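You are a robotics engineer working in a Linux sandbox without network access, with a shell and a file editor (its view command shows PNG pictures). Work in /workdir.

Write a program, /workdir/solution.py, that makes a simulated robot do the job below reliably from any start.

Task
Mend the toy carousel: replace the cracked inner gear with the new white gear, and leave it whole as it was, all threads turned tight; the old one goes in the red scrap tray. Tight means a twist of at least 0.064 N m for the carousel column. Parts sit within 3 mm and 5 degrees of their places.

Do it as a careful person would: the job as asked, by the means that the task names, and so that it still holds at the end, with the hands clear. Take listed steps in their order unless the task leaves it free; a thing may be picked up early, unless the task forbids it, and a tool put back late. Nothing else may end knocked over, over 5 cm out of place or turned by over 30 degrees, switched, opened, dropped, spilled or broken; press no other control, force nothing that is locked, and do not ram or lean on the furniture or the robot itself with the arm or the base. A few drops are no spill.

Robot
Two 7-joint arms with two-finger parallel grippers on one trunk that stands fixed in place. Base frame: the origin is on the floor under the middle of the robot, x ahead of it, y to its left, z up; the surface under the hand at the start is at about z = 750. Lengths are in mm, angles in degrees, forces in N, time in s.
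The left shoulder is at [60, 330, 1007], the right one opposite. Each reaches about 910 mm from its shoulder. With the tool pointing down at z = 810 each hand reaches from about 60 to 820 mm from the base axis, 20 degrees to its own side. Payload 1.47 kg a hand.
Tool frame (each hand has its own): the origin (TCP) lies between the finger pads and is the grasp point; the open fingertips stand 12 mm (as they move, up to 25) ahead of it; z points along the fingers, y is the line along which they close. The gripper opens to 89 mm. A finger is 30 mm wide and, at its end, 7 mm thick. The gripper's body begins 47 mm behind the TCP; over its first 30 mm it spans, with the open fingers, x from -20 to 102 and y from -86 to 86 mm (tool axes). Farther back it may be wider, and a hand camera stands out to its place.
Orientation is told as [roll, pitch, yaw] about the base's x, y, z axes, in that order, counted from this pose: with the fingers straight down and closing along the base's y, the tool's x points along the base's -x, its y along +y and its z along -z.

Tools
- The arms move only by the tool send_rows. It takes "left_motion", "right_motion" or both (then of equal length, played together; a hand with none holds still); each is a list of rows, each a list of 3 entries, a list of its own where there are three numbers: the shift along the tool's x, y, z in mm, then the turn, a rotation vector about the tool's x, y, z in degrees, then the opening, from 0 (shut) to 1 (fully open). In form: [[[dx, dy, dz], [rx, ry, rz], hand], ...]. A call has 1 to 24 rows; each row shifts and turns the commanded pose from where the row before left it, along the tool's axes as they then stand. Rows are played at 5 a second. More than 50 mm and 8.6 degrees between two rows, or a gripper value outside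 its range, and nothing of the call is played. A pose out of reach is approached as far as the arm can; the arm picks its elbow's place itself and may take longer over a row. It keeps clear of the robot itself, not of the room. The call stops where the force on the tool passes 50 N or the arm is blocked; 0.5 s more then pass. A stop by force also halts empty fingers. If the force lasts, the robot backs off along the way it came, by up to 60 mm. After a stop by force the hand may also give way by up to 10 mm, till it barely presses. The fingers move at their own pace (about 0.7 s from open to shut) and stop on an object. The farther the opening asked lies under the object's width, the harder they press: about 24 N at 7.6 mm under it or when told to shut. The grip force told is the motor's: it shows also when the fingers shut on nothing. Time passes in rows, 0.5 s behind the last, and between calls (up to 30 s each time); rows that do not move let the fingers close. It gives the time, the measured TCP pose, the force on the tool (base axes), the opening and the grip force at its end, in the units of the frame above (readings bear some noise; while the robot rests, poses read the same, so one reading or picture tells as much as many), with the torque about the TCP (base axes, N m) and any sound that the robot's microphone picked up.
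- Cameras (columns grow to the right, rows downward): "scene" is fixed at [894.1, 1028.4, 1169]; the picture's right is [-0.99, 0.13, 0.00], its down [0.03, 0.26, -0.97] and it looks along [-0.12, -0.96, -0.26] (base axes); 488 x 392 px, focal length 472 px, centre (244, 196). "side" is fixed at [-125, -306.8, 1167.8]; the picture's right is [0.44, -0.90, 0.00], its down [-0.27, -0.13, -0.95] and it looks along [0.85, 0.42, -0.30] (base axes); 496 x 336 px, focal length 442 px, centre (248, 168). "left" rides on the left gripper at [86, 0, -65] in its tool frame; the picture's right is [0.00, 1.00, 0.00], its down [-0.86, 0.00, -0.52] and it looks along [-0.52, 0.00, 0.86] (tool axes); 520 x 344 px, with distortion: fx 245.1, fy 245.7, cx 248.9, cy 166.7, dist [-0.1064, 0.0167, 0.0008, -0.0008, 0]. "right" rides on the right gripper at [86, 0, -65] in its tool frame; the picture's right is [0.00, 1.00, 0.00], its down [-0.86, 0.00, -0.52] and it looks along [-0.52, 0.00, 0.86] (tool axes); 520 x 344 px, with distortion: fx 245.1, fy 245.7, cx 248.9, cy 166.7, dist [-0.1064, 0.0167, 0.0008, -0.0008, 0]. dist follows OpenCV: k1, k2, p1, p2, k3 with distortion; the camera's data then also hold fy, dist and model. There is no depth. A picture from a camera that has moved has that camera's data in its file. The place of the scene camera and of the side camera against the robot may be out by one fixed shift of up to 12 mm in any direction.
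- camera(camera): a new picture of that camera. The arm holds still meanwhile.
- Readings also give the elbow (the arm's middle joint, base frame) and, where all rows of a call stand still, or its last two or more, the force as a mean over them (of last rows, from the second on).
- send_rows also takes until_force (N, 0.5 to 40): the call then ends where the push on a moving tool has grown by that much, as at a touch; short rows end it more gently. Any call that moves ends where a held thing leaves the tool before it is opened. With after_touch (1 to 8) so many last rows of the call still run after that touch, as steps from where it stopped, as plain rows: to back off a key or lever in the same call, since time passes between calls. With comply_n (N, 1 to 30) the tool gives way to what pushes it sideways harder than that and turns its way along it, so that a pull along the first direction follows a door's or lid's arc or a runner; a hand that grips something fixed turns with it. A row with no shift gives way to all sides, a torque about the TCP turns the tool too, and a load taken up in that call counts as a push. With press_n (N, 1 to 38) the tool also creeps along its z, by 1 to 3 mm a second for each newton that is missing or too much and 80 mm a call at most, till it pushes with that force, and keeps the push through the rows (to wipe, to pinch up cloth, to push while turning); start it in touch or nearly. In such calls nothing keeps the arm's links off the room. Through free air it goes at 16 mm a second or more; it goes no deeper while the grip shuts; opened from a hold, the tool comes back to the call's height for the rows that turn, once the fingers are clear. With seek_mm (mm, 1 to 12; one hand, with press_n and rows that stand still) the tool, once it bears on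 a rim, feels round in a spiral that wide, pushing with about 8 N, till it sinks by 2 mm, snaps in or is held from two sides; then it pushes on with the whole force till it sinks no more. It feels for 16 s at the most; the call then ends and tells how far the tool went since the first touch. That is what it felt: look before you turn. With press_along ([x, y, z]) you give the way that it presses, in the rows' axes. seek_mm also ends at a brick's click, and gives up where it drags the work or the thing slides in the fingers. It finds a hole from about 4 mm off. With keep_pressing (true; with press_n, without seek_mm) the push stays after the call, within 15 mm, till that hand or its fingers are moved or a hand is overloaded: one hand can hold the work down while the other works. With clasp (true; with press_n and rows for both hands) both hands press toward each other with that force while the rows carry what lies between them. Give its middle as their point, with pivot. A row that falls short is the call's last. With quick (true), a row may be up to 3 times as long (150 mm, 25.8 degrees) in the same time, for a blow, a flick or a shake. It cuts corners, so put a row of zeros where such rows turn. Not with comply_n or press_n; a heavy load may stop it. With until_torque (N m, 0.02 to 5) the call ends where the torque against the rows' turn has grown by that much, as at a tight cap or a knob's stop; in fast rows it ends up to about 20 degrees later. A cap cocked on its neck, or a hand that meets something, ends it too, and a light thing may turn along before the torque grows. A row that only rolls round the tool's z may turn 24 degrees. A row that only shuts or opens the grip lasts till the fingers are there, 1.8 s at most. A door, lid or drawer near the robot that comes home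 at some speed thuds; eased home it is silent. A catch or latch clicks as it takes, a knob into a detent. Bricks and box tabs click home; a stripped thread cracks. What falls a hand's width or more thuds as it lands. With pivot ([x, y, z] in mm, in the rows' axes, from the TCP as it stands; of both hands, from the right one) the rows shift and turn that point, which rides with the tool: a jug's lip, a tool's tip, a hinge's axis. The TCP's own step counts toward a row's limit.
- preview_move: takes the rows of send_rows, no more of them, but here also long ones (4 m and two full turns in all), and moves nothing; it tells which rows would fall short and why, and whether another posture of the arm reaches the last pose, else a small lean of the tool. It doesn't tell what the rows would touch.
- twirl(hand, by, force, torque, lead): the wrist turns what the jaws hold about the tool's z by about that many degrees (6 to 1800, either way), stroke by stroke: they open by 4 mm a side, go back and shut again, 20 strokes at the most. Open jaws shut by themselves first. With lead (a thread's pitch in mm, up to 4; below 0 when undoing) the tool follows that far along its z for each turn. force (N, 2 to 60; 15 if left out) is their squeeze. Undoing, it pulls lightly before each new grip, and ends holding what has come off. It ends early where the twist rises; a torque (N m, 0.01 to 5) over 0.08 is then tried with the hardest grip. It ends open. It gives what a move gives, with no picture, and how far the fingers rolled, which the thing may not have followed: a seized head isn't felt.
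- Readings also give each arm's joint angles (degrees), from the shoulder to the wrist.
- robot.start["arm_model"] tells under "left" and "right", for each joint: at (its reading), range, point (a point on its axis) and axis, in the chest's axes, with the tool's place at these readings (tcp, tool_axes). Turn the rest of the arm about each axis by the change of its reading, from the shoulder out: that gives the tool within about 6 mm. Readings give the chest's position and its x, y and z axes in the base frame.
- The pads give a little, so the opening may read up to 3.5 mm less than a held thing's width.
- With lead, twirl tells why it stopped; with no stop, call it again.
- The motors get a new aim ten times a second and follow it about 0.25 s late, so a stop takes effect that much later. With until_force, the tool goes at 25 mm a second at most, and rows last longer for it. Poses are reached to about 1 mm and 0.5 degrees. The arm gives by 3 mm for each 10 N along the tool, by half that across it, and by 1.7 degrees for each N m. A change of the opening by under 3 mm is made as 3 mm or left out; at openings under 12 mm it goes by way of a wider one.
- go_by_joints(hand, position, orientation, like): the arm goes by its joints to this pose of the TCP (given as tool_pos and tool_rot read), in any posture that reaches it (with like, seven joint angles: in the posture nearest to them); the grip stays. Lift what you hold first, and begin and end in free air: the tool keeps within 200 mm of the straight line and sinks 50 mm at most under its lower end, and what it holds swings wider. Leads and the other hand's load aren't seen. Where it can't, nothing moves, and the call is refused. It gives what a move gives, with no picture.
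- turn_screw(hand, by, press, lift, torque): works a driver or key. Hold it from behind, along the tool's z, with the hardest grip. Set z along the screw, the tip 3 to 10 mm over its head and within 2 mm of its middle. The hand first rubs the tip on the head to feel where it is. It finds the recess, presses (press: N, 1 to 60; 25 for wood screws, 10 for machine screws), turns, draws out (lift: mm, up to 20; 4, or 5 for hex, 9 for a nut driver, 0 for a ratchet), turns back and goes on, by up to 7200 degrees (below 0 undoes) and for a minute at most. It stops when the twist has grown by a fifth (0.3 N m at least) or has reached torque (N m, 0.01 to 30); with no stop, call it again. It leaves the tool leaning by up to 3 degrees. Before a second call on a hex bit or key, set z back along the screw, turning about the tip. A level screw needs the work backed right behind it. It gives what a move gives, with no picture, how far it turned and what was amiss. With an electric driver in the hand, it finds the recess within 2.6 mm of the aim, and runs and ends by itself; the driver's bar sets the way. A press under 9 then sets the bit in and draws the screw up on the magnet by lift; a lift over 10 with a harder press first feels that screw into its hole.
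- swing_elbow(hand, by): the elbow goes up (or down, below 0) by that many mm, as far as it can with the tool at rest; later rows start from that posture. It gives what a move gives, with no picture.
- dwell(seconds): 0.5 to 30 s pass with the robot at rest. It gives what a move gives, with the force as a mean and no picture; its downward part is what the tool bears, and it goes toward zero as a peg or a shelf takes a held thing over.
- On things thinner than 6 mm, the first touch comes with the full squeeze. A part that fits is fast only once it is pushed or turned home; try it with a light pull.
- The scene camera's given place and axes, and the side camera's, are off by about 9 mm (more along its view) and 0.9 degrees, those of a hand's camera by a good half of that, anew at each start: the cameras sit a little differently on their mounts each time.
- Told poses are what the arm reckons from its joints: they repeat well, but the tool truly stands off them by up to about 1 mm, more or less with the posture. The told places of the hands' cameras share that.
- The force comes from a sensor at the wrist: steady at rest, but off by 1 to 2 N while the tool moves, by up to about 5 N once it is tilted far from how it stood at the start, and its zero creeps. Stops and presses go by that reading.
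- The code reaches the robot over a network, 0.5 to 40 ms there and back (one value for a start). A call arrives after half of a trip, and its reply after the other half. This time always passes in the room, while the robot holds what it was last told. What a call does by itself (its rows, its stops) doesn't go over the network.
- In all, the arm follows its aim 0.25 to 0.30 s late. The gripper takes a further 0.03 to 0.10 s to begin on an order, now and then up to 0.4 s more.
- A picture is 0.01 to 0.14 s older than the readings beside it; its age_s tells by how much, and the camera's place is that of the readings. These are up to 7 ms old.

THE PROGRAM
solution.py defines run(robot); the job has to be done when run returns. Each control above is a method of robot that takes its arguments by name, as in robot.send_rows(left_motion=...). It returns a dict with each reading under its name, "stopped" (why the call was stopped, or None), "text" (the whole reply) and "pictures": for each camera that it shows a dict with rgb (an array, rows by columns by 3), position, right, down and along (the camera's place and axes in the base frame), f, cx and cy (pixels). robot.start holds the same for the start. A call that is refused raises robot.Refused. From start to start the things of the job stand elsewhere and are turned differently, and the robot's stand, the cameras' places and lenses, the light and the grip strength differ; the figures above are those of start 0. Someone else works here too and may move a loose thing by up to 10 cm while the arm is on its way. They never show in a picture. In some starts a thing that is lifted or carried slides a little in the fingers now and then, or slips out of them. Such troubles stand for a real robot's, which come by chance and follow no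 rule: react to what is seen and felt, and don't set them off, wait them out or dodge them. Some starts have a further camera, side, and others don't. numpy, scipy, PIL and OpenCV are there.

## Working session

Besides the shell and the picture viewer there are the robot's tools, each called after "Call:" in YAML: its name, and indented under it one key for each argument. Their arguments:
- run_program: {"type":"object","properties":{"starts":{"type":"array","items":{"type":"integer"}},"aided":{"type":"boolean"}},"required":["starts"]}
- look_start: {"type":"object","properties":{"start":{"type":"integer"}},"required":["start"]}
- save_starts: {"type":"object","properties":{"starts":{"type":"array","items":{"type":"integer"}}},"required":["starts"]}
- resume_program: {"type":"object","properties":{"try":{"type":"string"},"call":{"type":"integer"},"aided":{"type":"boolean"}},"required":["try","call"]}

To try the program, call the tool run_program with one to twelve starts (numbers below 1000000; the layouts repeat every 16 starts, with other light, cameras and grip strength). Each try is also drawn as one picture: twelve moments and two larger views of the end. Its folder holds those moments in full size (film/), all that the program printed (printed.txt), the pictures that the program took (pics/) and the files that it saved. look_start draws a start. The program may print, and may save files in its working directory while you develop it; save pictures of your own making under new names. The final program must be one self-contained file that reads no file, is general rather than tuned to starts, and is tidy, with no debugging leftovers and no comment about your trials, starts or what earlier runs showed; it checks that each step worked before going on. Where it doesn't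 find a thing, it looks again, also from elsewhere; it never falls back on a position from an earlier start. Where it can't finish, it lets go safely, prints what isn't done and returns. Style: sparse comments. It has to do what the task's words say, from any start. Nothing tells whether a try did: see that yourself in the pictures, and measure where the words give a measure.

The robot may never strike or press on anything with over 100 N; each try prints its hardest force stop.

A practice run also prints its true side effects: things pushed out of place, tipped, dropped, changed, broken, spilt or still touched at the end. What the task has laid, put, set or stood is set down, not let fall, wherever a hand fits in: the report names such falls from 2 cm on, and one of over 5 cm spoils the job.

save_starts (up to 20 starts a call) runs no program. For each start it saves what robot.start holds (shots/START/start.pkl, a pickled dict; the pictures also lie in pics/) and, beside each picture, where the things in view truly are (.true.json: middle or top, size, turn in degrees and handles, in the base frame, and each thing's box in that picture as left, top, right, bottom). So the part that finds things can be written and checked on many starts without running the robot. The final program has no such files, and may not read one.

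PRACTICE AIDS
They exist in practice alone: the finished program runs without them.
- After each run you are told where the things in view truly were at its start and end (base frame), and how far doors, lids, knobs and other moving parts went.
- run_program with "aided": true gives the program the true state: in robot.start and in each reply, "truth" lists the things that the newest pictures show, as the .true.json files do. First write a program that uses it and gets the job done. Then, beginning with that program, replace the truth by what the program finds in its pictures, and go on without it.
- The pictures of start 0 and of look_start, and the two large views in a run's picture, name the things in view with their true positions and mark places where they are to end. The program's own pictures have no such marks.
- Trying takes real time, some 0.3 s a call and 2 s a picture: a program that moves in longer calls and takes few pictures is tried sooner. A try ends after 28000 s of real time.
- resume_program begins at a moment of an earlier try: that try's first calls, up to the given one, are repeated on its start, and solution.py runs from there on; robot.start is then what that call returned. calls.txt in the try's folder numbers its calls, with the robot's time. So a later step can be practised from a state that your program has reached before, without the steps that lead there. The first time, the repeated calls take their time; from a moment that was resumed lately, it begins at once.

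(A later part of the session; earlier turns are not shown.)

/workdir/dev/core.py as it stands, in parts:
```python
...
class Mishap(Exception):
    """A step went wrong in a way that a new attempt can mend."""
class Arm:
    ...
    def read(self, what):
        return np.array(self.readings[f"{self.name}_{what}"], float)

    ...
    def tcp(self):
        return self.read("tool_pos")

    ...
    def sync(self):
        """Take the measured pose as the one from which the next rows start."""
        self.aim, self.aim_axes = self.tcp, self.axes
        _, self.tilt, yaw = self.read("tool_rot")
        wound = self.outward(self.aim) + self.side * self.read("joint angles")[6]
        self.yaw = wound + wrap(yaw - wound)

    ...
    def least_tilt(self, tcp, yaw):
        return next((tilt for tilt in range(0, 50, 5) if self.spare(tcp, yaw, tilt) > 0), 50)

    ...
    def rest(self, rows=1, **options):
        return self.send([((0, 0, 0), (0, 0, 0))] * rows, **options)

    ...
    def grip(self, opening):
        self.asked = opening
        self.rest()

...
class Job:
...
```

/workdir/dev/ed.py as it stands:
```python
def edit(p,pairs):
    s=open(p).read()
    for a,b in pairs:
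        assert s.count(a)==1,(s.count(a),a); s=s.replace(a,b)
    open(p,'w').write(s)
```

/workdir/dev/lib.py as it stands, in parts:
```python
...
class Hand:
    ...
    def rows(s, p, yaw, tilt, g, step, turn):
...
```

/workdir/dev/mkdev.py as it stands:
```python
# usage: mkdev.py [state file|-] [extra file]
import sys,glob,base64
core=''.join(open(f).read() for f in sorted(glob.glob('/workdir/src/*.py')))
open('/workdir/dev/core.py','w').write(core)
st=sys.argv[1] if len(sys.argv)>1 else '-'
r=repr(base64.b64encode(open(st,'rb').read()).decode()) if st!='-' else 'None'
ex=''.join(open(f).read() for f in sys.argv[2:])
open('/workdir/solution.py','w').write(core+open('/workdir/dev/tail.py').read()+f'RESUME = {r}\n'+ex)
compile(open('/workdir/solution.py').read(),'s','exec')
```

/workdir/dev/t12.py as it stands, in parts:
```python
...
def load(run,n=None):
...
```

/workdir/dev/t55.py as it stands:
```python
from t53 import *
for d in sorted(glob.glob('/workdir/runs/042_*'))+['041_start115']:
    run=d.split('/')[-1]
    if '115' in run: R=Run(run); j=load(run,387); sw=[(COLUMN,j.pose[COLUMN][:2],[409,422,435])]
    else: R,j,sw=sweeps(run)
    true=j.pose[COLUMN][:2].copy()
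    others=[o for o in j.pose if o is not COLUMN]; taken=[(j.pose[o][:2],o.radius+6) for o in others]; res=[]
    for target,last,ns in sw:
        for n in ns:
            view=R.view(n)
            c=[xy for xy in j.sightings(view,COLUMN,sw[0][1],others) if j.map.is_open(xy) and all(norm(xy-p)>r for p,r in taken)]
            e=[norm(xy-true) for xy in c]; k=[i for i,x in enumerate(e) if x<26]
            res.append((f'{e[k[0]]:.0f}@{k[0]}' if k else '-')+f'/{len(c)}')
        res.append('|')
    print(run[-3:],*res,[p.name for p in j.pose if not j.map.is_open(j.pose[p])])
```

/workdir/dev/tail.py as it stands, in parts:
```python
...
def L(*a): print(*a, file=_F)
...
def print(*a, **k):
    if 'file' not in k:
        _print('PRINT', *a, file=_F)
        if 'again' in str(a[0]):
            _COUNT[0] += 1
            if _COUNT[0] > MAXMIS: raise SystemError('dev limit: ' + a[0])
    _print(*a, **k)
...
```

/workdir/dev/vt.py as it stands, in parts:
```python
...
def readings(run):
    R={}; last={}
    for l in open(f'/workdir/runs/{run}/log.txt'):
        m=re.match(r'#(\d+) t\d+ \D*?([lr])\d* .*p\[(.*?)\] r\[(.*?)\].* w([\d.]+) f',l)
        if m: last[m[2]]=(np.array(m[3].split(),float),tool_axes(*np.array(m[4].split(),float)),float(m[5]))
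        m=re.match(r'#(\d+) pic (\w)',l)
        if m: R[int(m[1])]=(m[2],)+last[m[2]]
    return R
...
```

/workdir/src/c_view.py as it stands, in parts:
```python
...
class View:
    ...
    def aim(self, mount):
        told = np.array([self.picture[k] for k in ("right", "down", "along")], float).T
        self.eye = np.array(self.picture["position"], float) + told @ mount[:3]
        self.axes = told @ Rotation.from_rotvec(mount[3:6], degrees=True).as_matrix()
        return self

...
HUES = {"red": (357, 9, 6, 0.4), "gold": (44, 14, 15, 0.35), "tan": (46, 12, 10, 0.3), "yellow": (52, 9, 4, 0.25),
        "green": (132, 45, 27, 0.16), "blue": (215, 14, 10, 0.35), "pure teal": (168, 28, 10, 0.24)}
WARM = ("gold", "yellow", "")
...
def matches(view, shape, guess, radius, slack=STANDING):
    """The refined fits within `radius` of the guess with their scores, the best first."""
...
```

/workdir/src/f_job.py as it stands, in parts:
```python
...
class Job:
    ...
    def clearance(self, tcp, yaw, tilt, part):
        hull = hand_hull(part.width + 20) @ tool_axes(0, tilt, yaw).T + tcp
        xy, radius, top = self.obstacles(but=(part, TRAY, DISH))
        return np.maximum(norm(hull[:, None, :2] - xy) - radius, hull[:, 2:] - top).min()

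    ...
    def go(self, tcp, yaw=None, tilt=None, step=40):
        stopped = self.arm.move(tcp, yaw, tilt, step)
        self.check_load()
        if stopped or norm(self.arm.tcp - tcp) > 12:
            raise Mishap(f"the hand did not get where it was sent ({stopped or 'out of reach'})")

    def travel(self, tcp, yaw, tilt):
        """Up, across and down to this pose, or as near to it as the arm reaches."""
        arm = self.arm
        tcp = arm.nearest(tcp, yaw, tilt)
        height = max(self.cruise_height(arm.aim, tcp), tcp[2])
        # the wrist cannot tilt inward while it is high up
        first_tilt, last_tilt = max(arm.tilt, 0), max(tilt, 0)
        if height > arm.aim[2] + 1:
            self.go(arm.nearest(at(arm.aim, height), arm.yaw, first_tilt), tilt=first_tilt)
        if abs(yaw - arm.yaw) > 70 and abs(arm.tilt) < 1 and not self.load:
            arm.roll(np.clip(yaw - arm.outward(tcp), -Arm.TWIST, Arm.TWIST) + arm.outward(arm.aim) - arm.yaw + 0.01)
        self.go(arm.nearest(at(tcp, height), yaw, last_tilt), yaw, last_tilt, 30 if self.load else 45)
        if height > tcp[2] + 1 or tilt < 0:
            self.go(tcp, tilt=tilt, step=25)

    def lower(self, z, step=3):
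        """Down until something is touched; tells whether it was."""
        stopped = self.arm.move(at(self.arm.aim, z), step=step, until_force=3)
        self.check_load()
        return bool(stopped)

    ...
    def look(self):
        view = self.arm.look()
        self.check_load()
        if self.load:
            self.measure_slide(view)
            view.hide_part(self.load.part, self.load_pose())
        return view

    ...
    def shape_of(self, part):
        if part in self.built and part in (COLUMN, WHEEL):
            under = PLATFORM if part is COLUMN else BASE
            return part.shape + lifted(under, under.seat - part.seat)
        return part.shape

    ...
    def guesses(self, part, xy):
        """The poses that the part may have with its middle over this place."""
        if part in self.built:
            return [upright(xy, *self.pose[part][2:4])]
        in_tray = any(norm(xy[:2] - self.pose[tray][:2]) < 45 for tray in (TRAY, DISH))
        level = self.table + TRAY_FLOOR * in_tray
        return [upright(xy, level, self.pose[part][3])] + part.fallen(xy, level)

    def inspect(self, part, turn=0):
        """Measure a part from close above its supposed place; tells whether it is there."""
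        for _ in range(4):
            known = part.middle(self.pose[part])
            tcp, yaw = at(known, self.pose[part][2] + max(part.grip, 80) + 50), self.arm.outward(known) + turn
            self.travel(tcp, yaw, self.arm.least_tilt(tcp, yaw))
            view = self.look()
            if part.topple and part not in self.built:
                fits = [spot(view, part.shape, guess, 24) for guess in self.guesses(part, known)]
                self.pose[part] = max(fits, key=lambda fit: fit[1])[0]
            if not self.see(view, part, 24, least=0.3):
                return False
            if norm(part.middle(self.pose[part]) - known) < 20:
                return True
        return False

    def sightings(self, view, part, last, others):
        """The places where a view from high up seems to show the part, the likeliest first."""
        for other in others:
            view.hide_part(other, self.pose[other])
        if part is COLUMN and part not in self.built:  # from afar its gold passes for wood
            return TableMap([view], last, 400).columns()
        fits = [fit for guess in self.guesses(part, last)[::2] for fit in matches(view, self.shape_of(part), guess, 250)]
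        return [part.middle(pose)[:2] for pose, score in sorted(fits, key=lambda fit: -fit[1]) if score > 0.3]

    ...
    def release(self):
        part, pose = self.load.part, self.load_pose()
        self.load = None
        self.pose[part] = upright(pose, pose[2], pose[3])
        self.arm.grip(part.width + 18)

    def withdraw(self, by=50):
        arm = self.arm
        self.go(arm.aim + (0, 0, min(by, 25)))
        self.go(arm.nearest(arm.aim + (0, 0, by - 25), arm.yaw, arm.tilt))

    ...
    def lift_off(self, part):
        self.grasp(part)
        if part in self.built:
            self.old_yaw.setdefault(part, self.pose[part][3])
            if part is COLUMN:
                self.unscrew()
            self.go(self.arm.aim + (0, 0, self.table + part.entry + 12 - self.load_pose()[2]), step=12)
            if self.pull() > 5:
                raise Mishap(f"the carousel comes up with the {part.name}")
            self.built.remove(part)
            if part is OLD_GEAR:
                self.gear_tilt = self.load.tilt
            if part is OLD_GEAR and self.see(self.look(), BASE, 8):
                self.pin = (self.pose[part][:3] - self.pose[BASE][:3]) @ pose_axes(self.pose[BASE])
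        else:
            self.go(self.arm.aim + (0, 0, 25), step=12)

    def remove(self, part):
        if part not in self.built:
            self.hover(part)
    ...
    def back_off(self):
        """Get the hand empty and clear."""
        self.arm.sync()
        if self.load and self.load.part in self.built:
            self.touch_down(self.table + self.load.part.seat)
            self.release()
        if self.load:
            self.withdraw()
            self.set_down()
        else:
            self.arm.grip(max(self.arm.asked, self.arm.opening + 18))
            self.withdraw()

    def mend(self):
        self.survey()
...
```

```bash
cd /workdir; PYTHONPATH=dev python - <<'E'
from ed import edit
edit('src/c_view.py',[('"pure teal": (168, 28, 10, 0.24)','"pure teal": (148, 48, 10, 0.18)')])
edit('src/f_job.py',[('''        fits = [fit for guess in self.guesses(part, last)[::2] for fit in matches(view, self.shape_of(part), guess, 250)]
''','''        shape = self.shape_of(part)
        fits = [fit for guess in self.guesses(part, last)[::2] for fit in matches(view, shape, guess, 250)]
''')])
E
python dev/mkdev.py -; cd dev; python t55.py; for r in 023_start49 034_start23 034_start25; do grep -n -A12 "> search column" ../runs/$r/log.txt | grep "pic" | head -2;  grep "see column" ../runs/$r/log.txt | grep "tilt 9" | head -1; done; cat x_drop.py
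```

```text
129 -/0 9@0/1 9@0/1 | 11@0/1 3@0/1 7@0/1 | -/0 5@0/1 7@0/1 | -/0 -/0 5@0/1 | -/0 -/0 3@0/1 | 1@0/1 -/0 6@0/1 | []
130 -/0 -/0 6@0/1 | -/0 -/0 2@0/1 | 3@0/1 -/0 4@0/1 | -/0 5@0/1 -/0 | 5@0/1 -/0 3@0/1 | 1@0/1 5@0/1 -/0 | []
131 -/0 7@0/1 7@0/1 | -/0 -/0 -/0 | 14@0/1 -/0 -/0 | -/0 -/0 -/0 | 8@0/1 2@0/1 -/0 | -/0 -/0 -/0 | []
132 -/0 7@0/1 7@0/1 | 3@0/1 11@0/1 -/0 | -/0 -/0 -/0 | 5@0/1 -/0 -/0 | -/0 -/0 -/0 | -/0 -/0 -/0 | []
133 -/0 7@0/1 7@0/1 | 6@0/1 1@0/1 -/0 | -/0 -/0 6@0/1 | 5@0/1 -/0 1@0/1 | 10@0/1 -/0 3@0/1 | -/0 5@0/1 -/0 | []
134 -/0 -/0 5@0/1 | 7@0/1 -/0 1@0/1 | 9@0/1 -/0 2@0/1 | 9@0/1 2@0/1 -/0 | -/0 7@0/1 10@0/1 | 8@0/1 8@0/1 2@0/1 | []
135 -/0 7@0/1 5@0/1 | -/0 6@0/1 6@0/1 | 6@0/1 -/0 6@0/1 | 7@0/1 9@0/1 3@0/1 | 1@0/1 9@0/1 -/0 | -/0 1@0/1 -/0 | []
136 -/0 7@0/1 8@0/1 | 8@0/1 -/0 1@0/1 | 6@0/1 -/0 2@0/1 | -/0 7@0/1 8@0/1 | -/0 3@0/1 -/0 | 4@0/1 -/0 4@0/1 | []
137 -/0 6@0/1 9@0/1 | 8@0/1 8@0/1 2@0/1 | 1@0/1 7@0/1 3@0/1 | -/0 -/0 3@0/1 | 1@0/1 8@0/1 6@0/1 | 5@0/1 1@0/1 -/0 | []
138 -/0 9@0/1 7@0/1 | 8@0/1 19@0/1 -/0 | 11@0/1 -/0 3@0/1 | 9@0/1 2@0/1 7@0/1 | 7@0/1 11@0/1 0@0/1 | -/0 5@0/1 -/0 | []
139 -/0 9@0/1 7@0/1 | 3@0/1 9@0/1 11@0/1 | 7@0/1 -/0 6@0/1 | 3@0/1 -/0 11@0/1 | 9@0/1 2@0/1 -/0 | -/0 8@0/1 6@0/1 | []
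140 -/0 8@0/1 8@0/1 | 10@0/1 -/0 3@0/1 | -/0 -/0 5@0/1 | -/0 3@0/1 -/0 | 4@0/1 -/0 -/0 | 4@0/1 2@0/1 -/0 | []
115 -/0 3@0/1 8@0/1 | []
241-#418 pic left
   see column True [293.6 441.6 764.5 0.0] moved 2.5 ERR [-38.4 -20.4] true [332.0, 462.0, 765.0] yaw 119.0 tilt 90
763-#481 pic left
   see column False [680.8 83.2 749.7 35.0] moved 0.0 ERR [-10.2 162.2] true [691.0, -79.0, 769.0] yaw 102.0 tilt 90
223-#148 pic left
MAXMIS = 30
DROP_P = {'canopy': .35, 'column': .5, 'platform': .35, 'cover': .25, 'drive wheel': .4, 'cracked gear': .6, 'white gear': .6}
_D = {'left': None, 'done': set(), 'rng': None}
_close = Job.close_on
def _close2(self, part, yaw, tilt):
    _close(self, part, yaw, tilt)
    if _D['rng'] is None: _D['rng'] = np.random.default_rng(int(abs(self.pose[BASE][0] * 1000 + self.pose[BASE][1] * 77)))
    key = (len(self.steps), part.name)
    if key not in _D['done']:
        _D['done'].add(key)
        _D['plan'] = _D['rng'].uniform(45, 120) if _D['rng'].random() < DROP_P[part.name] else None
    _D['left'] = _D['plan']
Job.close_on = _close2
_send = Arm.send
def _send2(self, rows, **options):
    job = SPY.job
    if _D['left'] is None or not job.load or options or job.load.part in job.built and job.steps[0][0] == 'fit': return _send(self, rows, **options)
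    path = np.cumsum([norm(np.array(r[0], float)) for r in rows])
    if path[-1] < _D['left']:
        _D['left'] -= path[-1]; return _send(self, rows, **options)
    i = int(np.argmax(path >= _D['left'])) + 1
    L(f'DROP {job.steps[0][0]} {job.load.part.name} after {_D["plan"]:.0f}')
    _D['left'] = _D['plan'] = None
    rows = (list(rows) + [((0, 0, 0), (0, 0, 0))])[:i + 1]
    out = [[list(map(float, s)), list(map(float, t)), float((self.asked if k < i else job.load.part.width + 7) / FULL_OPEN)] for k, (s, t) in enumerate(rows)]
    self.call('send_rows', **{f'{self.name}_motion': out[-24:]})
    return 'the held thing left the tool'
Arm.send = _send2
```

```bash
cd /workdir; PYTHONPATH=dev python - <<'E'
from ed import edit
edit('src/f_job.py',[('''            self.travel(tcp, yaw, self.arm.least_tilt(tcp, yaw))
            view = self.look()
            if part.topple''','''            while self.clearance(tcp, yaw, self.arm.least_tilt(tcp, yaw), part) < 5:
                tcp[2] += 15
            self.travel(tcp, yaw, self.arm.least_tilt(tcp, yaw))
            view = self.look()
            if part.topple''')])
E
awk 'length>120' src/*.py; python dev/mkdev.py runs/041_start115/state_387.bin
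```

```text
(no output)
```

Call:
resume_program:
  try: "041_start115"
  call: 387
  aided: true

```text
start 115: the program ran to its end; ended at 559 s after 52 calls; force stops 0; side effects: carousel column on the floor; picture: runs/043_start115/film.png
truly, at the start (base frame, mm): carousel base middle [665.0, 94.0, 804.0], turned -154.0 degrees; white gear middle [824.0, 240.0, 766.0], turned -150.0 degrees; carousel cover middle [665.0, 94.0, 799.0], turned -154.0 degrees; horse platform middle [665.0, 94.0, 855.0], turned -154.0 degrees; striped canopy middle [665.0, 94.0, 941.0], turned -154.0 degrees; carousel column middle [665.0, 94.0, 888.0], turned -154.0 degrees; scrap tray top [500.0, -36.0, 754.0], turned -141.0 degrees; red scrap tray middle [500.0, -36.0, 759.0], turned -141.0 degrees
truly, at the end (base frame, mm): carousel base middle [664.0, 94.0, 804.0], turned -155.0 degrees; white gear middle [632.0, 78.0, 782.0], turned 3.0 degrees; carousel cover middle [664.0, 93.0, 799.0], turned -152.0 degrees; horse platform middle [665.0, 94.0, 855.0], turned -160.0 degrees; striped canopy middle [658.0, -107.0, 782.0], turned -169.0 degrees; carousel column middle [240.0, 151.0, 15.0], turned 123.0 degrees; cracked inner gear middle [499.0, -35.0, 766.0], turned 132.0 degrees; scrap tray top [500.0, -36.0, 754.0], turned -141.0 degrees
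truly, parts that move: drive stick turns from 0 (shut) to 25 (open) degrees: -0 at the start, -0 to -0 on the way, -0 at the end; rear wheels turns from 0 (shut) to 360 (open) degrees: 0 at the start, 0 to 0 on the way, 0 at the end; front wheels turns from 0 (shut) to 360 (open) degrees: 0 at the start, 0 to 0 on the way, 0 at the end
the column slipped out of the fingers; trying again
Stopped: the column was not found.
Not done: fit the column; fit the canopy
```

```bash
cd /workdir; grep -v "spot gold r24" runs/043_start115/log.txt | cut -c1-230 | head -70; cat runs/043_start115/printed.txt | tail
```

```text
=== fit column at call 387
> fetch column
> grasp column
> hover column
#388 t489 l1  p[663.9 93.9 921.6] r[-0.3 0.3 161.8] F[0.1 0.3 0.3] T[-0.050 0.020 0.000] w49.9 f0.1  
#389 t491 l7  p[757.9 357.8 920.7] r[0.1 -0.2 162.4] F[0.0 0.6 0.3] T[-0.090 -0.010 -0.010] w49.9 f0.1  
#390 t492 l3  p[760.1 356.5 868.8] r[0.1 -0.1 162.3] F[-0.5 -0.2 0.6] T[-0.010 -0.070 -0.010] w49.9 f0.1  
#391 t493 l1  p[759.7 356.7 867.9] r[0.1 -0.1 162.4] F[-0.3 0.3 0.0] T[-0.060 -0.060 0.000] w49.9 f0.2  
#392 pic left
  other scrap tray
  other carousel leaflet
  other artificial plant
  other orange t-shirt
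   see column True [759.4 357.2 750.4 90.7] moved 0.6 ERR [-0.6 -0.8] true [760.0, 358.0, 792.0] yaw -56.0 tilt 0
#393 t494 l1  p[759.9 358.1 868.2] r[0.1 -0.1 162.4] F[-0.1 0.4 0.0] T[-0.070 -0.020 0.010] w49.9 f0.1  
#394 t497 l11 until_force=4 p[759.6 358.0 817.7] r[0.0 0.2 161.9] F[-0.1 0.5 0.3] T[-0.080 -0.020 -0.010] w49.9 f0.1  
#395 t498 l1  p[759.5 358.0 817.6] r[0.0 0.3 161.9] F[-0.2 0.4 0.2] T[-0.070 -0.040 0.000] w49.9 f0.0  
#396 pic left
     spot gold r8 [759.3 357.7 750.6 90.7 0.0 0.0] score 0.62 0.1s
   see column True [759.3 357.7 750.6 90.7] moved 0.5 ERR [-0.7 -0.3] true [760.0, 358.0, 792.0] yaw -56.0 tilt 0
#397 t499 l1  p[759.6 358.2 817.7] r[0.1 -0.2 162.4] F[-0.1 0.3 0.2] T[-0.060 -0.030 -0.010] w49.9 f0.0  
#398 t500 l1  p[759.4 356.9 817.4] r[0.1 -0.2 162.4] F[-0.3 0.4 0.1] T[-0.060 -0.060 0.000] w49.9 f0.0  
#399 t500 l1  p[759.0 357.1 817.1] r[0.0 0.2 162.4] F[-0.3 0.3 0.2] T[-0.060 -0.070 -0.010] w49.9 f0.0  
#400 t501 l1  p[758.9 357.0 817.1] r[0.0 0.2 161.9] F[0.0 0.4 0.2] T[-0.060 -0.010 0.000] w29.5 f28.0  
#401 t502 l3  p[759.0 358.3 843.3] r[-0.1 0.3 161.9] F[0.3 0.7 4.0] T[0.170 0.000 -0.020] w28.3 f5.4  
> line_up column
#402 t505 l4  p[740.0 356.3 980.8] r[0.0 0.0 162.3] F[-0.3 0.5 -0.4] T[-0.090 -0.050 -0.010] w21.1 f17.4  
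PRINT the column slipped out of the fingers; trying again
> back_off
#403 t506 l1  p[740.0 356.2 980.7] r[0.0 0.0 162.3] F[-0.3 0.3 0.1] T[-0.050 -0.060 0.000] w38.9 f0.1  heard: thud
#404 t506 l1  p[737.9 355.4 1004.0] r[-0.1 0.2 162.0] F[-0.1 -0.2 -0.3] T[0.020 -0.030 0.000] w38.9 f0.0  heard: thud, thud
#405 t507 l1  p[718.9 354.5 1026.7] r[0.0 -0.2 161.9] F[-0.1 0.8 -1.4] T[-0.110 -0.040 0.010] w38.9 f0.1  
> recover column
> search column
> inspect column
#406 t508 l4  p[740.1 357.0 882.0] r[0.1 0.1 -177.7] F[0.0 0.6 -0.3] T[-0.090 -0.040 0.000] w38.9 f0.1  
#407 t509 l1  p[740.2 356.7 882.4] r[0.1 0.2 -177.8] F[-0.3 0.2 0.3] T[-0.050 -0.060 0.000] w38.9 f0.1  
#408 pic left
   see column False [748.7 321.7 766.0 0.0] moved 0.0 ERR [508.7 170.7] true [240.0, 151.0, 15.0] yaw 123.0 tilt 90
> inspect column
#409 t515 l6  p[740.3 356.5 881.1] r[0.2 0.2 -137.5] F[-0.4 0.3 0.1] T[-0.070 -0.080 -0.010] w38.9 f0.2  
#410 t516 l1  p[740.2 356.9 881.5] r[0.2 0.2 -137.6] F[-0.3 0.3 -0.1] T[-0.060 -0.060 -0.010] w38.9 f0.1  
#411 pic left
   see column False [761.6 376.7 766.0 0.0] moved 0.0 ERR [521.6 225.7] true [240.0, 151.0, 15.0] yaw 123.0 tilt 90
#412 t522 l8  p[647.2 352.4 1149.8] r[0.0 0.2 -137.8] F[0.0 0.3 -0.2] T[-0.060 -0.010 0.000] w38.9 f0.2  
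#413 t524 l7  p[659.5 352.5 1150.1] r[-0.4 31.1 -178.0] F[-0.2 0.5 -0.1] T[-0.070 -0.060 -0.050] w38.9 f0.1  
#414 t524 l1  p[659.6 352.6 1150.2] r[-0.4 31.2 -177.9] F[-0.2 0.4 -0.2] T[-0.060 -0.060 -0.040] w38.9 f0.0  
#415 pic left
#416 t527 l6  p[622.6 124.4 1149.4] r[0.0 30.7 159.9] F[-0.1 0.4 -0.3] T[-0.070 -0.040 -0.030] w38.9 f0.0  
#417 t529 l1  p[622.6 123.1 1149.6] r[0.0 30.7 159.9] F[-0.1 0.1 -0.2] T[-0.030 -0.020 -0.020] w38.9 f0.0  
#418 pic left
#419 t531 l11  p[605.6 579.6 1150.5] r[0.2 30.7 -155.5] F[-0.1 0.6 0.2] T[-0.100 -0.030 -0.060] w38.9 f0.0  
#420 t532 l1  p[605.4 579.6 1149.6] r[0.1 30.7 -155.6] F[-0.4 0.3 0.0] T[-0.060 -0.060 -0.030] w38.9 f0.1  
#421 pic left
#422 t534 l8  p[653.5 236.6 1149.9] r[-0.3 31.0 171.0] F[-0.3 0.8 -0.2] T[-0.110 -0.060 -0.050] w38.9 f0.0  
#423 t535 l1  p[653.3 236.4 1149.4] r[-0.2 31.1 171.0] F[-0.3 0.4 -0.1] T[-0.060 -0.060 -0.030] w38.9 f0.2  
#424 pic left
> inspect column
#425 t537 l7  p[516.3 198.8 879.9] r[-0.1 0.0 163.8] F[0.0 0.3 0.1] T[-0.050 -0.010 -0.010] w39.1 f0.1  
#426 t538 l1  p[516.3 198.8 880.2] r[0.0 0.0 163.9] F[-0.1 0.1 0.0] T[-0.020 -0.030 -0.010] w38.9 f0.1  
#427 pic left
  other plush flower
   see column False [489.5 236.6 766.1 0.0] moved 0.0 ERR [249.5 85.6] true [240.0, 151.0, 15.0] yaw 123.0 tilt 90
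> inspect column
#428 t544 l6  p[516.6 198.7 880.3] r[-0.1 -0.1 -156.1] F[-0.3 0.4 -0.3] T[-0.080 -0.060 0.000] w38.9 f0.0  
#429 t545 l1  p[516.5 198.6 880.1] r[-0.1 -0.1 -156.1] F[-0.3 0.3 -0.1] T[-0.060 -0.050 0.010] w38.9 f0.1  
#430 pic left
   see column False [518.8 248.6 765.9 0.0] moved 0.0 ERR [278.8 97.6] true [240.0, 151.0, 15.0] yaw 123.0 tilt 90
#431 t551 l7  p[515.7 199.1 1150.8] r[0.2 0.2 -156.2] F[-0.1 0.2 -0.4] T[-0.040 -0.020 0.000] w38.9 f0.1  
#432 t552 l7  p[642.9 468.8 1150.4] r[-0.2 30.7 -166.9] F[-0.1 0.0 0.1] T[-0.030 -0.020 -0.020] w38.9 f0.0  
the column slipped out of the fingers; trying again
Stopped: the column was not found.
Not done: fit the column; fit the canopy
```

View /workdir/runs/043_start115/film.png

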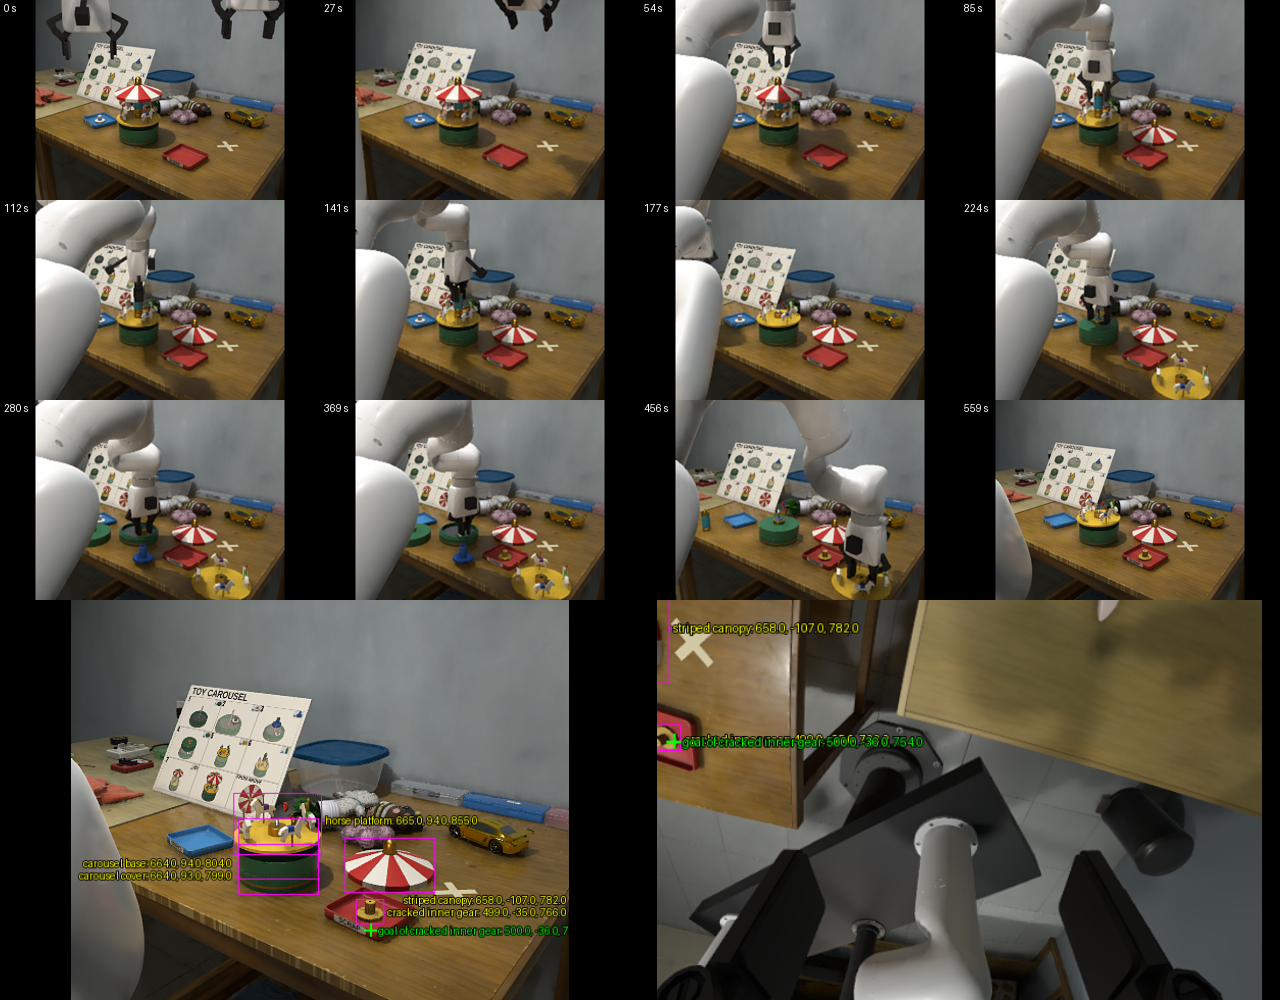

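```bash
cd /workdir; cat > dev/t56.py <<'E'
import glob,re
W={'canopy':22.8,'column':30,'platform':32,'cover':42,'drive wheel':21.5,'cracked gear':14,'white gear':14}
tot=0
for f in sorted(glob.glob('/workdir/runs/0[34]*/log.txt')):
    txt=open(f).read()
    if 'DROP' in txt: continue
    part=None; rows=[]
    for l in txt.split('\n'):
        m=re.match(r'=== \w+ (.*) at call',l)
        if m: part=m[1]
        m=re.match(r'#(\d+) t(\d+) (\S+) .*p\[(.*?)\] .* F\[(.*?)\].* w([\d.]+) f([\d.]+)(.*)',l)
        if m: rows.append((part,m[1],m[3],float(m[4].split()[2]),float(m[5].split()[2]),float(m[6]),float(m[7]),m[8].strip()[:22]))
    for i in range(1,len(rows)-3):
        p=rows[i][0]
        if p not in W: continue
        a,b=rows[i-1],rows[i]
        if abs(a[5]-W[p])<3.5 and a[6]>15:
            tot+=1
            if b[5]<W[p]+5 and (b[6]<15 or abs(b[5]-a[5])>0.9):
                print(f.split('/')[3],p,'#'+b[1],' | '.join(f'z{r[3]:.0f} F{r[4]} w{r[5]} f{r[6]} {r[7]}' for r in rows[i-1:i+3]))
print(tot)
E
python dev/t56.py
```

```text
030_start29 cover #328 z830 F-1.2 w40.7 f27.2  | z937 F0.1 w30.0 f0.0 STOP the held thing le | z937 F-0.1 w48.1 f0.0  | z961 F0.5 w48.1 f0.0 
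030_start31 drive wheel #215 z827 F0.3 w21.5 f27.7  | z901 F-0.2 w8.7 f0.1 STOP the held thing le | z901 F0.0 w26.7 f0.0  | z927 F0.2 w26.7 f0.1 
030_start31 white gear #294 z787 F0.1 w14.5 f28.0  | z811 F0.2 w14.5 f7.5  | z913 F-0.4 w14.5 f28.4  | z913 F-0.2 w14.5 f27.7 
030_start37 drive wheel #311 z904 F-0.3 w21.6 f28.5 STOP TOUCH as was aske | z828 F5.7 w20.5 f26.8  | z828 F1.1 w20.5 f26.7 STOP TOUCH as was aske | z828 F0.2 w39.6 f0.1 
030_start37 canopy #482 z846 F-1.1 w22.9 f27.6  | z982 F-0.2 w10.3 f0.1 STOP the held thing le | z982 F0.2 w28.4 f0.1  | z1007 F0.0 w28.4 f0.0 
035_start82 cover #193 z832 F0.4 w41.2 f28.2  | z925 F-0.4 w34.0 f3.3  | z924 F0.0 w52.4 f0.0  | z949 F0.1 w52.4 f0.0 
036_start82 cover #193 z832 F0.1 w41.2 f28.0  | z924 F-0.5 w34.0 f3.0  | z924 F-0.3 w52.4 f0.0  | z949 F0.1 w52.4 f0.1 
038_start85 white gear #278 z824 F0.7 w14.1 f22.0 STOP TOUCH as was aske | z802 F0.6 w13.2 f21.8 STOP it sank and bears | z802 F0.9 w13.2 f22.6 STOP TOUCH as was aske | z802 F0.3 w31.5 f0.0 
038_start93 cover #181 z832 F0.3 w42.0 f26.2  | z896 F0.2 w30.4 f0.0 STOP the held thing le | z896 F0.1 w48.4 f0.2  | z921 F0.1 w48.4 f0.1 
039_start102 white gear #306 z793 F1.4 w14.4 f27.1  | z817 F0.2 w14.4 f3.7  | z819 F0.6 w32.0 f0.1  | z843 F0.6 w32.0 f0.1 
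039_start105 platform #379 z806 F-1.5 w32.1 f27.9  | z914 F-0.3 w20.4 f0.0 STOP the held thing le | z913 F-0.3 w38.4 f0.0  | z938 F-0.2 w38.4 f0.1 
040_start111 drive wheel #346 z903 F-0.2 w21.7 f27.9 STOP TOUCH as was aske | z827 F8.3 w20.5 f27.7  | z827 F1.4 w20.5 f28.2 STOP TOUCH as was aske | z827 F0.1 w39.7 f0.1 
040_start113 drive wheel #309 z907 F0.2 w21.3 f28.2 STOP TOUCH as was aske | z841 F-0.5 w20.3 f27.6  | z830 F0.6 w20.3 f28.3 STOP TOUCH as was aske | z830 F0.0 w39.5 f0.2 
041_start112 cracked gear #252 z802 F0.1 w14.4 f28.1  | z837 F0.1 w14.4 f12.0  | z837 F-0.1 w14.4 f28.1  | z891 F-0.2 w14.4 f28.0 
041_start115 column #401 z818 F0.1 w29.5 f27.8  | z844 F3.3 w28.1 f4.8  | z852 F-0.1 w18.0 f0.1 STOP the held thing le | z853 F0.0 w36.0 f0.0 
042_start132 cover #213 z832 F0.1 w40.7 f27.9  | z920 F0.2 w30.3 f0.0 STOP the held thing le | z920 F0.2 w48.5 f0.1  | z945 F0.1 w48.5 f0.0 
043_start115 column #401 z817 F0.2 w29.5 f28.0  | z843 F4.0 w28.3 f5.4  | z981 F-0.4 w21.1 f17.4  | z981 F0.1 w38.9 f0.1 heard: thud
10948
```

```bash
cd /workdir; PYTHONPATH=dev python - <<'E'
from ed import edit
edit('src/f_job.py',[('''        else:
            self.go(self.arm.aim + (0, 0, 25), step=12)

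''','''        else:
            self.pick_up(part)

    def pick_up(self, part):
        """Raise a gripped part off the table, and put it back if the grip has gone slack."""
        arm, pose = self.arm, self.pose[part]
        opening, force = arm.opening, arm.read("finger_force")
        self.go(arm.aim + (0, 0, 25), step=12)
        if arm.opening < opening - 0.9 or arm.read("finger_force") < force / 2:
            self.lower(arm.aim[2] - 28)
            self.release()
            self.pose[part] = pose
            raise Mishap(f"the {part.name} slid in the fingers")

'''),
('''        self.arm.sync()
        if self.load and self.load.part in self.built:''','''        arm = self.arm
        arm.sync()
        if self.load and self.load.part in self.built:'''),
('''        else:
            self.arm.grip(max(self.arm.asked, self.arm.opening + 18))
            self.withdraw()
''','''            return
        arm.rest()
        if arm.opening > arm.asked + 1.5:  # something still hangs in the fingers
            self.lower(self.table + 30)
        arm.grip(max(arm.asked, arm.opening + 18))
        self.withdraw()
''')])
E
awk 'length>120' src/*.py; python dev/mkdev.py runs/041_start115/state_387.bin
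```

```text
(no output)
```

Call:
resume_program:
  try: "041_start115"
  call: 387
  aided: true

```text
start 115: the program ran to its end; ended at 642 s after 130 calls; force stops 0; side effects: none; picture: runs/044_start115/film.png
truly, at the start (base frame, mm): carousel base middle [665.0, 94.0, 804.0], turned -154.0 degrees; white gear middle [824.0, 240.0, 766.0], turned -150.0 degrees; carousel cover middle [665.0, 94.0, 799.0], turned -154.0 degrees; horse platform middle [665.0, 94.0, 855.0], turned -154.0 degrees; striped canopy middle [665.0, 94.0, 941.0], turned -154.0 degrees; carousel column middle [665.0, 94.0, 888.0], turned -154.0 degrees; scrap tray top [500.0, -36.0, 754.0], turned -141.0 degrees; red scrap tray middle [500.0, -36.0, 759.0], turned -141.0 degrees
truly, at the end (base frame, mm): carousel base middle [666.0, 94.0, 804.0], turned -156.0 degrees; carousel cover middle [666.0, 93.0, 799.0], turned -153.0 degrees; horse platform middle [666.0, 94.0, 855.0], turned -161.0 degrees; striped canopy middle [666.0, 94.0, 941.0], turned -155.0 degrees; carousel column middle [666.0, 94.0, 889.0], turned 54.0 degrees; cracked inner gear middle [499.0, -35.0, 766.0], turned 132.0 degrees; scrap tray top [500.0, -36.0, 754.0], turned -141.0 degrees
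truly, parts that move: drive stick turns from 0 (shut) to 25 (open) degrees: -0 at the start, -0 to -0 on the way, -0 at the end; front wheels turns from 0 (shut) to 360 (open) degrees: 0 at the start, 0 to 0 on the way, 0 at the end; rear wheels turns from 0 (shut) to 360 (open) degrees: 0 at the start, 0 to 0 on the way, 0 at the end
```

```bash
cd /workdir; grep -v "spot gold r24" runs/044_start115/log.txt | cut -c1-200 | sed -n 18,40p; grep -n "PRINT\|drop " runs/044_start115/log.txt | head
```

```text
     spot gold r8 [759.3 357.3 750.5 90.7 0.0 0.0] score 0.59 0.1s
   see column True [759.3 357.3 750.5 90.7] moved 0.4 ERR [-0.7 -0.7] true [760.0, 358.0, 792.0] yaw -56.0 tilt 0
#397 t499 l1  p[759.5 357.2 818.9] r[0.0 0.0 162.3] F[-0.2 0.4 0.4] T[-0.040 -0.040 -0.010] w29.5 f27.8  
#398 t500 l3  p[758.9 357.4 843.4] r[0.0 0.0 162.3] F[-0.5 0.4 -0.7] T[-0.070 -0.080 0.000] w29.5 f28.0  
> line_up column
#399 t503 l4  p[740.4 357.2 980.5] r[0.0 0.0 162.3] F[0.0 0.4 -0.7] T[-0.070 -0.010 0.010] w29.5 f28.3  
#400 t506 l15  p[664.0 94.6 980.3] r[0.0 0.0 -91.5] F[0.0 0.5 -0.8] T[-0.060 -0.010 0.000] w29.5 f28.0  
#401 t507 l2  p[664.5 94.1 952.6] r[0.1 -0.1 -91.6] F[-0.3 0.6 -0.1] T[-0.110 -0.050 0.000] w29.5 f28.0  
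#402 t508 l1  p[664.2 94.2 952.0] r[0.0 -0.1 -91.7] F[-0.1 0.3 -0.3] T[-0.060 -0.030 0.000] w29.5 f27.8  
#403 pic left
  other plush flower
  other striped plush pig
  other drive stick
  other remote control
  other plush puppy
   INHAND column true-model(tool) [1.1 0.8 0.6] tilt 0 model lean 0.1
   drop -0.2 match 0.89
     spot yellow r24 [664.8 93.1 824.9 21.9 0.0 0.0] score 0.89 0.1s
   see platform True [664.8 93.1 824.9 17.9] moved 0.5 ERR [-0.2 -0.9] true [665.0, 94.0, 855.0] yaw -160.0 tilt 0
#404 t509 l1  p[664.4 93.1 936.0] r[0.1 -0.1 -91.7] F[-0.2 0.3 -0.1] T[-0.050 -0.050 -0.010] w29.5 f28.0  
#405 t510 l1  p[665.5 93.3 934.9] r[0.0 -0.1 -91.2] F[-0.2 0.3 -0.4] T[-0.050 -0.020 0.000] w29.5 f27.8  
#406 t511 l1  p[665.0 93.4 935.3] r[0.1 0.3 -91.2] F[0.2 0.2 -0.2] T[-0.060 -0.010 0.000] w29.5 f28.3  
#407 t511 l1  p[664.8 93.3 935.8] r[0.0 -0.1 -91.6] F[-0.3 0.5 -0.5] T[-0.080 -0.050 0.000] w29.5 f27.8  
35:   drop -0.2 match 0.89
179:   drop 0.0 match 0.93
```

```bash
cd /workdir; cat > dev/x_slack.py <<'E'

_pick = Job.pick_up
_S = set()
def _pick2(self, part):
    if part not in _S:
        _S.add(part); L('FAKE slack'); self.arm.readings[f'{self.arm.name}_finger_force'] = 99
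    _pick(self, part)
Job.pick_up = _pick2
E
sed -i "s/^DROP_P = .*/DROP_P = {'canopy': .15, 'column': .9, 'platform': .15, 'cover': .15, 'drive wheel': .4, 'cracked gear': .3, 'white gear': .3}/" dev/x_drop.py; python dev/mkdev.py - dev/x_drop.py dev/x_slack.py
```

```text
(no output)
```

Call:
run_program:
  starts: [141,142,143,144,145,146]
  aided: true

```text
start 141: the program ran to its end; ended at 260 s after 199 calls; force stops 2, the hardest at 52 N; side effects: tub was pushed out of place; picture: runs/045_start141/film.png
truly, at the start (base frame, mm): carousel base middle [417.0, 387.0, 804.0], turned -143.0 degrees; white gear middle [477.0, 621.0, 766.0], turned -115.0 degrees; carousel cover middle [417.0, 387.0, 799.0], turned -143.0 degrees; horse platform middle [417.0, 387.0, 855.0], turned -143.0 degrees; striped canopy middle [417.0, 387.0, 941.0], turned -143.0 degrees; carousel column middle [417.0, 387.0, 888.0], turned -143.0 degrees; scrap tray top [534.0, 119.0, 754.0], turned -92.0 degrees; red scrap tray middle [534.0, 119.0, 759.0], turned -92.0 degrees; blue spares dish middle [477.0, 621.0, 759.0], turned -115.0 degrees
truly, at the end (base frame, mm): carousel base middle [418.0, 388.0, 804.0], turned -142.0 degrees; white gear middle [477.0, 621.0, 766.0], turned -115.0 degrees; carousel cover middle [418.0, 388.0, 799.0], turned -142.0 degrees; horse platform middle [417.0, 387.0, 855.0], turned -143.0 degrees; striped canopy middle [706.0, 179.0, 782.0], turned -160.0 degrees; carousel column middle [358.0, 483.0, 765.0], turned 108.0 degrees; scrap tray top [534.0, 119.0, 754.0], turned -92.0 degrees; blue spares dish middle [477.0, 621.0, 759.0], turned -115.0 degrees
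truly, parts that move: rear wheels turns from 0 (shut) to 360 (open) degrees: 0 at the start, 0 to 0 on the way, 0 at the end; front wheels turns from 0 (shut) to 360 (open) degrees: 0 at the start, 0 to 0 on the way, 0 at the end; drive stick turns from 0 (shut) to 25 (open) degrees: -0 at the start, -0 to -0 on the way, -0 at the end; light button slides from 0 (shut) to 3 (open) mm: -0 at the start, -0 to -0 on the way, -0 at the end; clear pencil case lid turns from 0 (shut) to 115 (open) degrees: -0 at the start, -0 to -0 on the way, -0 at the end
the column slipped out of the fingers; trying again
the hand did not get where it was sent (stopped in row 13 (left hand): the force on the tool passed its limit at 52 N (the readings are from after the stop); the commanded pose is now the measured one); trying again
the hand did not get where it was sent (stopped in row 2 (left hand): the force on the tool passed its limit at 50 N (the readings are from after the stop); the commanded pose is now the measured one); trying again
Stopped: the column was not found.
Not done: take off the column; take off the platform; take off the cover; take off the drive wheel; scrap the cracked gear; fit the white gear; fit the drive wheel; fit the cover; fit the platform; fit the column; fit the canopy

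start 142: the program ran to its end; ended at 253 s after 189 calls; force stops 0; side effects: none; picture: runs/045_start142/film.png
truly, at the start (base frame, mm): carousel base middle [628.0, 159.0, 804.0], turned -170.0 degrees; white gear middle [863.0, 266.0, 766.0], turned -157.0 degrees; carousel cover middle [628.0, 159.0, 799.0], turned -170.0 degrees; horse platform middle [628.0, 159.0, 855.0], turned -170.0 degrees; striped canopy middle [628.0, 159.0, 941.0], turned -170.0 degrees; carousel column middle [628.0, 159.0, 888.0], turned -170.0 degrees; scrap tray top [559.0, -46.0, 754.0], turned -107.0 degrees; red scrap tray middle [559.0, -46.0, 759.0], turned -107.0 degrees; plush flower middle [808.0, -99.0, 768.0]
truly, at the end (base frame, mm): carousel base middle [628.0, 159.0, 804.0], turned -170.0 degrees; white gear middle [863.0, 266.0, 766.0], turned -157.0 degrees; carousel cover middle [628.0, 159.0, 799.0], turned -170.0 degrees; horse platform middle [628.0, 158.0, 856.0], turned -172.0 degrees; striped canopy middle [780.0, 71.0, 782.0], turned -173.0 degrees; carousel column middle [673.0, 109.0, 841.0], turned -125.0 degrees; scrap tray top [559.0, -46.0, 754.0], turned -107.0 degrees
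truly, parts that move: drive stick turns from 0 (shut) to 25 (open) degrees: -0 at the start, -0 to -0 on the way, -0 at the end; light button slides from 0 (shut) to 3 (open) mm: -0 at the start, -0 to -0 on the way, -0 at the end; front wheels turns from 0 (shut) to 360 (open) degrees: 0 at the start, 0 to 0 on the way, 0 at the end
the column slipped out of the fingers; trying again
Stopped: the column was not found.
Not done: take off the column; take off the platform; take off the cover; take off the drive wheel; scrap the cracked gear; fit the white gear; fit the drive wheel; fit the cover; fit the platform; fit the column; fit the canopy

start 143: the program ran to its end; ended at 302 s after 236 calls; force stops 0; side effects: none; picture: runs/045_start143/film.png
truly, at the start (base frame, mm): carousel base middle [468.0, 378.0, 804.0], turned -113.0 degrees; white gear middle [463.0, 651.0, 766.0], turned -92.0 degrees; carousel cover middle [468.0, 378.0, 799.0], turned -113.0 degrees; horse platform middle [468.0, 378.0, 855.0], turned -113.0 degrees; striped canopy middle [468.0, 378.0, 941.0], turned -113.0 degrees; carousel column middle [468.0, 378.0, 888.0], turned -113.0 degrees; scrap tray top [478.0, 125.0, 754.0], turned -87.0 degrees; red scrap tray middle [478.0, 125.0, 759.0], turned -87.0 degrees; blue spares dish middle [463.0, 651.0, 759.0], turned -92.0 degrees
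truly, at the end (base frame, mm): carousel base middle [467.0, 378.0, 804.0], turned -111.0 degrees; white gear middle [463.0, 651.0, 766.0], turned -92.0 degrees; blue drive wheel middle [467.0, 378.0, 797.0], turned -111.0 degrees; carousel cover middle [467.0, 378.0, 799.0], turned -111.0 degrees; horse platform middle [581.0, 283.0, 808.0], turned -121.0 degrees; striped canopy middle [707.0, 48.0, 782.0], turned -143.0 degrees; carousel column middle [355.0, 59.0, 792.0], turned -92.0 degrees; scrap tray top [478.0, 125.0, 754.0], turned -87.0 degrees; blue spares dish middle [463.0, 651.0, 759.0], turned -92.0 degrees
truly, parts that move: drive stick turns from 0 (shut) to 25 (open) degrees: -0 at the start, -0 to -0 on the way, -0 at the end; rear wheels turns from 0 (shut) to 360 (open) degrees: 0 at the start, 0 to 0 on the way, 0 at the end; front wheels turns from 0 (shut) to 360 (open) degrees: 0 at the start, 0 to 0 on the way, 0 at the end; pink box lid turns from 0 (shut) to 115 (open) degrees: -0 at the start, -0 to -0 on the way, -0 at the end
the column slipped out of the fingers; trying again
the platform slipped out of the fingers; trying again
Stopped: the platform was not found.
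Not done: take off the platform; take off the cover; take off the drive wheel; scrap the cracked gear; fit the white gear; fit the drive wheel; fit the cover; fit the platform; fit the column; fit the canopy

start 144: the program ran to its end; ended at 107 s after 80 calls; force stops 0; side effects: none; picture: runs/045_start144/film.png
truly, at the start (base frame, mm): carousel base middle [592.0, 6.0, 804.0], turned -122.0 degrees; white gear middle [806.0, 197.0, 766.0], turned -134.0 degrees; carousel cover middle [592.0, 6.0, 799.0], turned -122.0 degrees; horse platform middle [592.0, 6.0, 855.0], turned -122.0 degrees; striped canopy middle [592.0, 6.0, 941.0], turned -122.0 degrees; carousel column middle [592.0, 6.0, 888.0], turned -122.0 degrees; scrap tray top [498.0, -185.0, 754.0], turned -160.0 degrees; red scrap tray middle [498.0, -185.0, 759.0], turned -160.0 degrees
truly, at the end (base frame, mm): carousel base middle [592.0, 6.0, 804.0], turned -122.0 degrees; white gear middle [806.0, 197.0, 766.0], turned -134.0 degrees; carousel cover middle [592.0, 6.0, 799.0], turned -122.0 degrees; horse platform middle [591.0, 5.0, 855.0], turned -121.0 degrees; striped canopy middle [641.0, 91.0, 835.0], turned -83.0 degrees; carousel column middle [592.0, 6.0, 888.0], turned -122.0 degrees; scrap tray top [498.0, -185.0, 754.0], turned -160.0 degrees
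truly, parts that move: drive stick turns from 0 (shut) to 25 (open) degrees: -0 at the start, -0 to -0 on the way, -0 at the end
the canopy slipped out of the fingers; trying again
Stopped: the canopy was not found.
Not done: take off the canopy; take off the column; take off the platform; take off the cover; take off the drive wheel; scrap the cracked gear; fit the white gear; fit the drive wheel; fit the cover; fit the platform; fit the column; fit the canopy

start 145: the program ran to its end; ended at 203 s after 173 calls; force stops 0; side effects: none; picture: runs/045_start145/film.png
truly, at the start (base frame, mm): carousel base middle [479.0, 370.0, 804.0], turned -72.0 degrees; white gear middle [476.0, 582.0, 766.0], turned -85.0 degrees; carousel cover middle [479.0, 370.0, 799.0], turned -72.0 degrees; horse platform middle [479.0, 370.0, 855.0], turned -72.0 degrees; striped canopy middle [479.0, 370.0, 941.0], turned -72.0 degrees; carousel column middle [479.0, 370.0, 888.0], turned -72.0 degrees; scrap tray top [532.0, 147.0, 754.0], turned -79.0 degrees; red scrap tray middle [532.0, 147.0, 759.0], turned -79.0 degrees; blue spares dish middle [476.0, 582.0, 759.0], turned -85.0 degrees
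truly, at the end (base frame, mm): carousel base middle [479.0, 371.0, 804.0], turned -72.0 degrees; white gear middle [476.0, 582.0, 766.0], turned -85.0 degrees; carousel cover middle [479.0, 371.0, 799.0], turned -72.0 degrees; horse platform middle [478.0, 371.0, 856.0], turned -72.0 degrees; striped canopy middle [702.0, 186.0, 782.0], turned -90.0 degrees; carousel column middle [458.0, 406.0, 870.0], turned -100.0 degrees; scrap tray top [532.0, 147.0, 754.0], turned -79.0 degrees; blue spares dish middle [476.0, 582.0, 759.0], turned -85.0 degrees
truly, parts that move: drive stick turns from 0 (shut) to 25 (open) degrees: -0 at the start, -0 to -0 on the way, -0 at the end; rear wheels turns from 0 (shut) to 360 (open) degrees: 0 at the start, 0 to 0 on the way, 0 at the end; front wheels turns from 0 (shut) to 360 (open) degrees: 0 at the start, 0 to 0 on the way, 0 at the end
the column slipped out of the fingers; trying again
Stopped: the column was not found.
Not done: take off the column; take off the platform; take off the cover; take off the drive wheel; scrap the cracked gear; fit the white gear; fit the drive wheel; fit the cover; fit the platform; fit the column; fit the canopy

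start 146: the program ran to its end; ended at 108 s after 83 calls; force stops 0; side effects: none; picture: runs/045_start146/film.png
truly, at the start (base frame, mm): carousel base middle [656.0, 107.0, 804.0], turned -131.0 degrees; white gear middle [874.0, 251.0, 766.0], turned -107.0 degrees; carousel cover middle [656.0, 107.0, 799.0], turned -131.0 degrees; horse platform middle [656.0, 107.0, 855.0], turned -131.0 degrees; striped canopy middle [656.0, 107.0, 941.0], turned -131.0 degrees; carousel column middle [656.0, 107.0, 888.0], turned -131.0 degrees; scrap tray top [608.0, -82.0, 754.0], turned -143.0 degrees; red scrap tray middle [608.0, -82.0, 759.0], turned -143.0 degrees
truly, at the end (base frame, mm): carousel base middle [656.0, 107.0, 804.0], turned -131.0 degrees; white gear middle [874.0, 251.0, 766.0], turned -107.0 degrees; carousel cover middle [656.0, 107.0, 799.0], turned -131.0 degrees; horse platform middle [655.0, 106.0, 855.0], turned -133.0 degrees; striped canopy middle [701.0, 201.0, 835.0], turned -129.0 degrees; carousel column middle [656.0, 107.0, 888.0], turned -131.0 degrees; scrap tray top [608.0, -82.0, 754.0], turned -143.0 degrees
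truly, parts that move: drive stick turns from 0 (shut) to 25 (open) degrees: -0 at the start, -0 to -0 on the way, -0 at the end
the canopy slipped out of the fingers; trying again
Stopped: the canopy was not found.
Not done: take off the canopy; take off the column; take off the platform; take off the cover; take off the drive wheel; scrap the cracked gear; fit the white gear; fit the drive wheel; fit the cover; fit the platform; fit the column; fit the canopy
```

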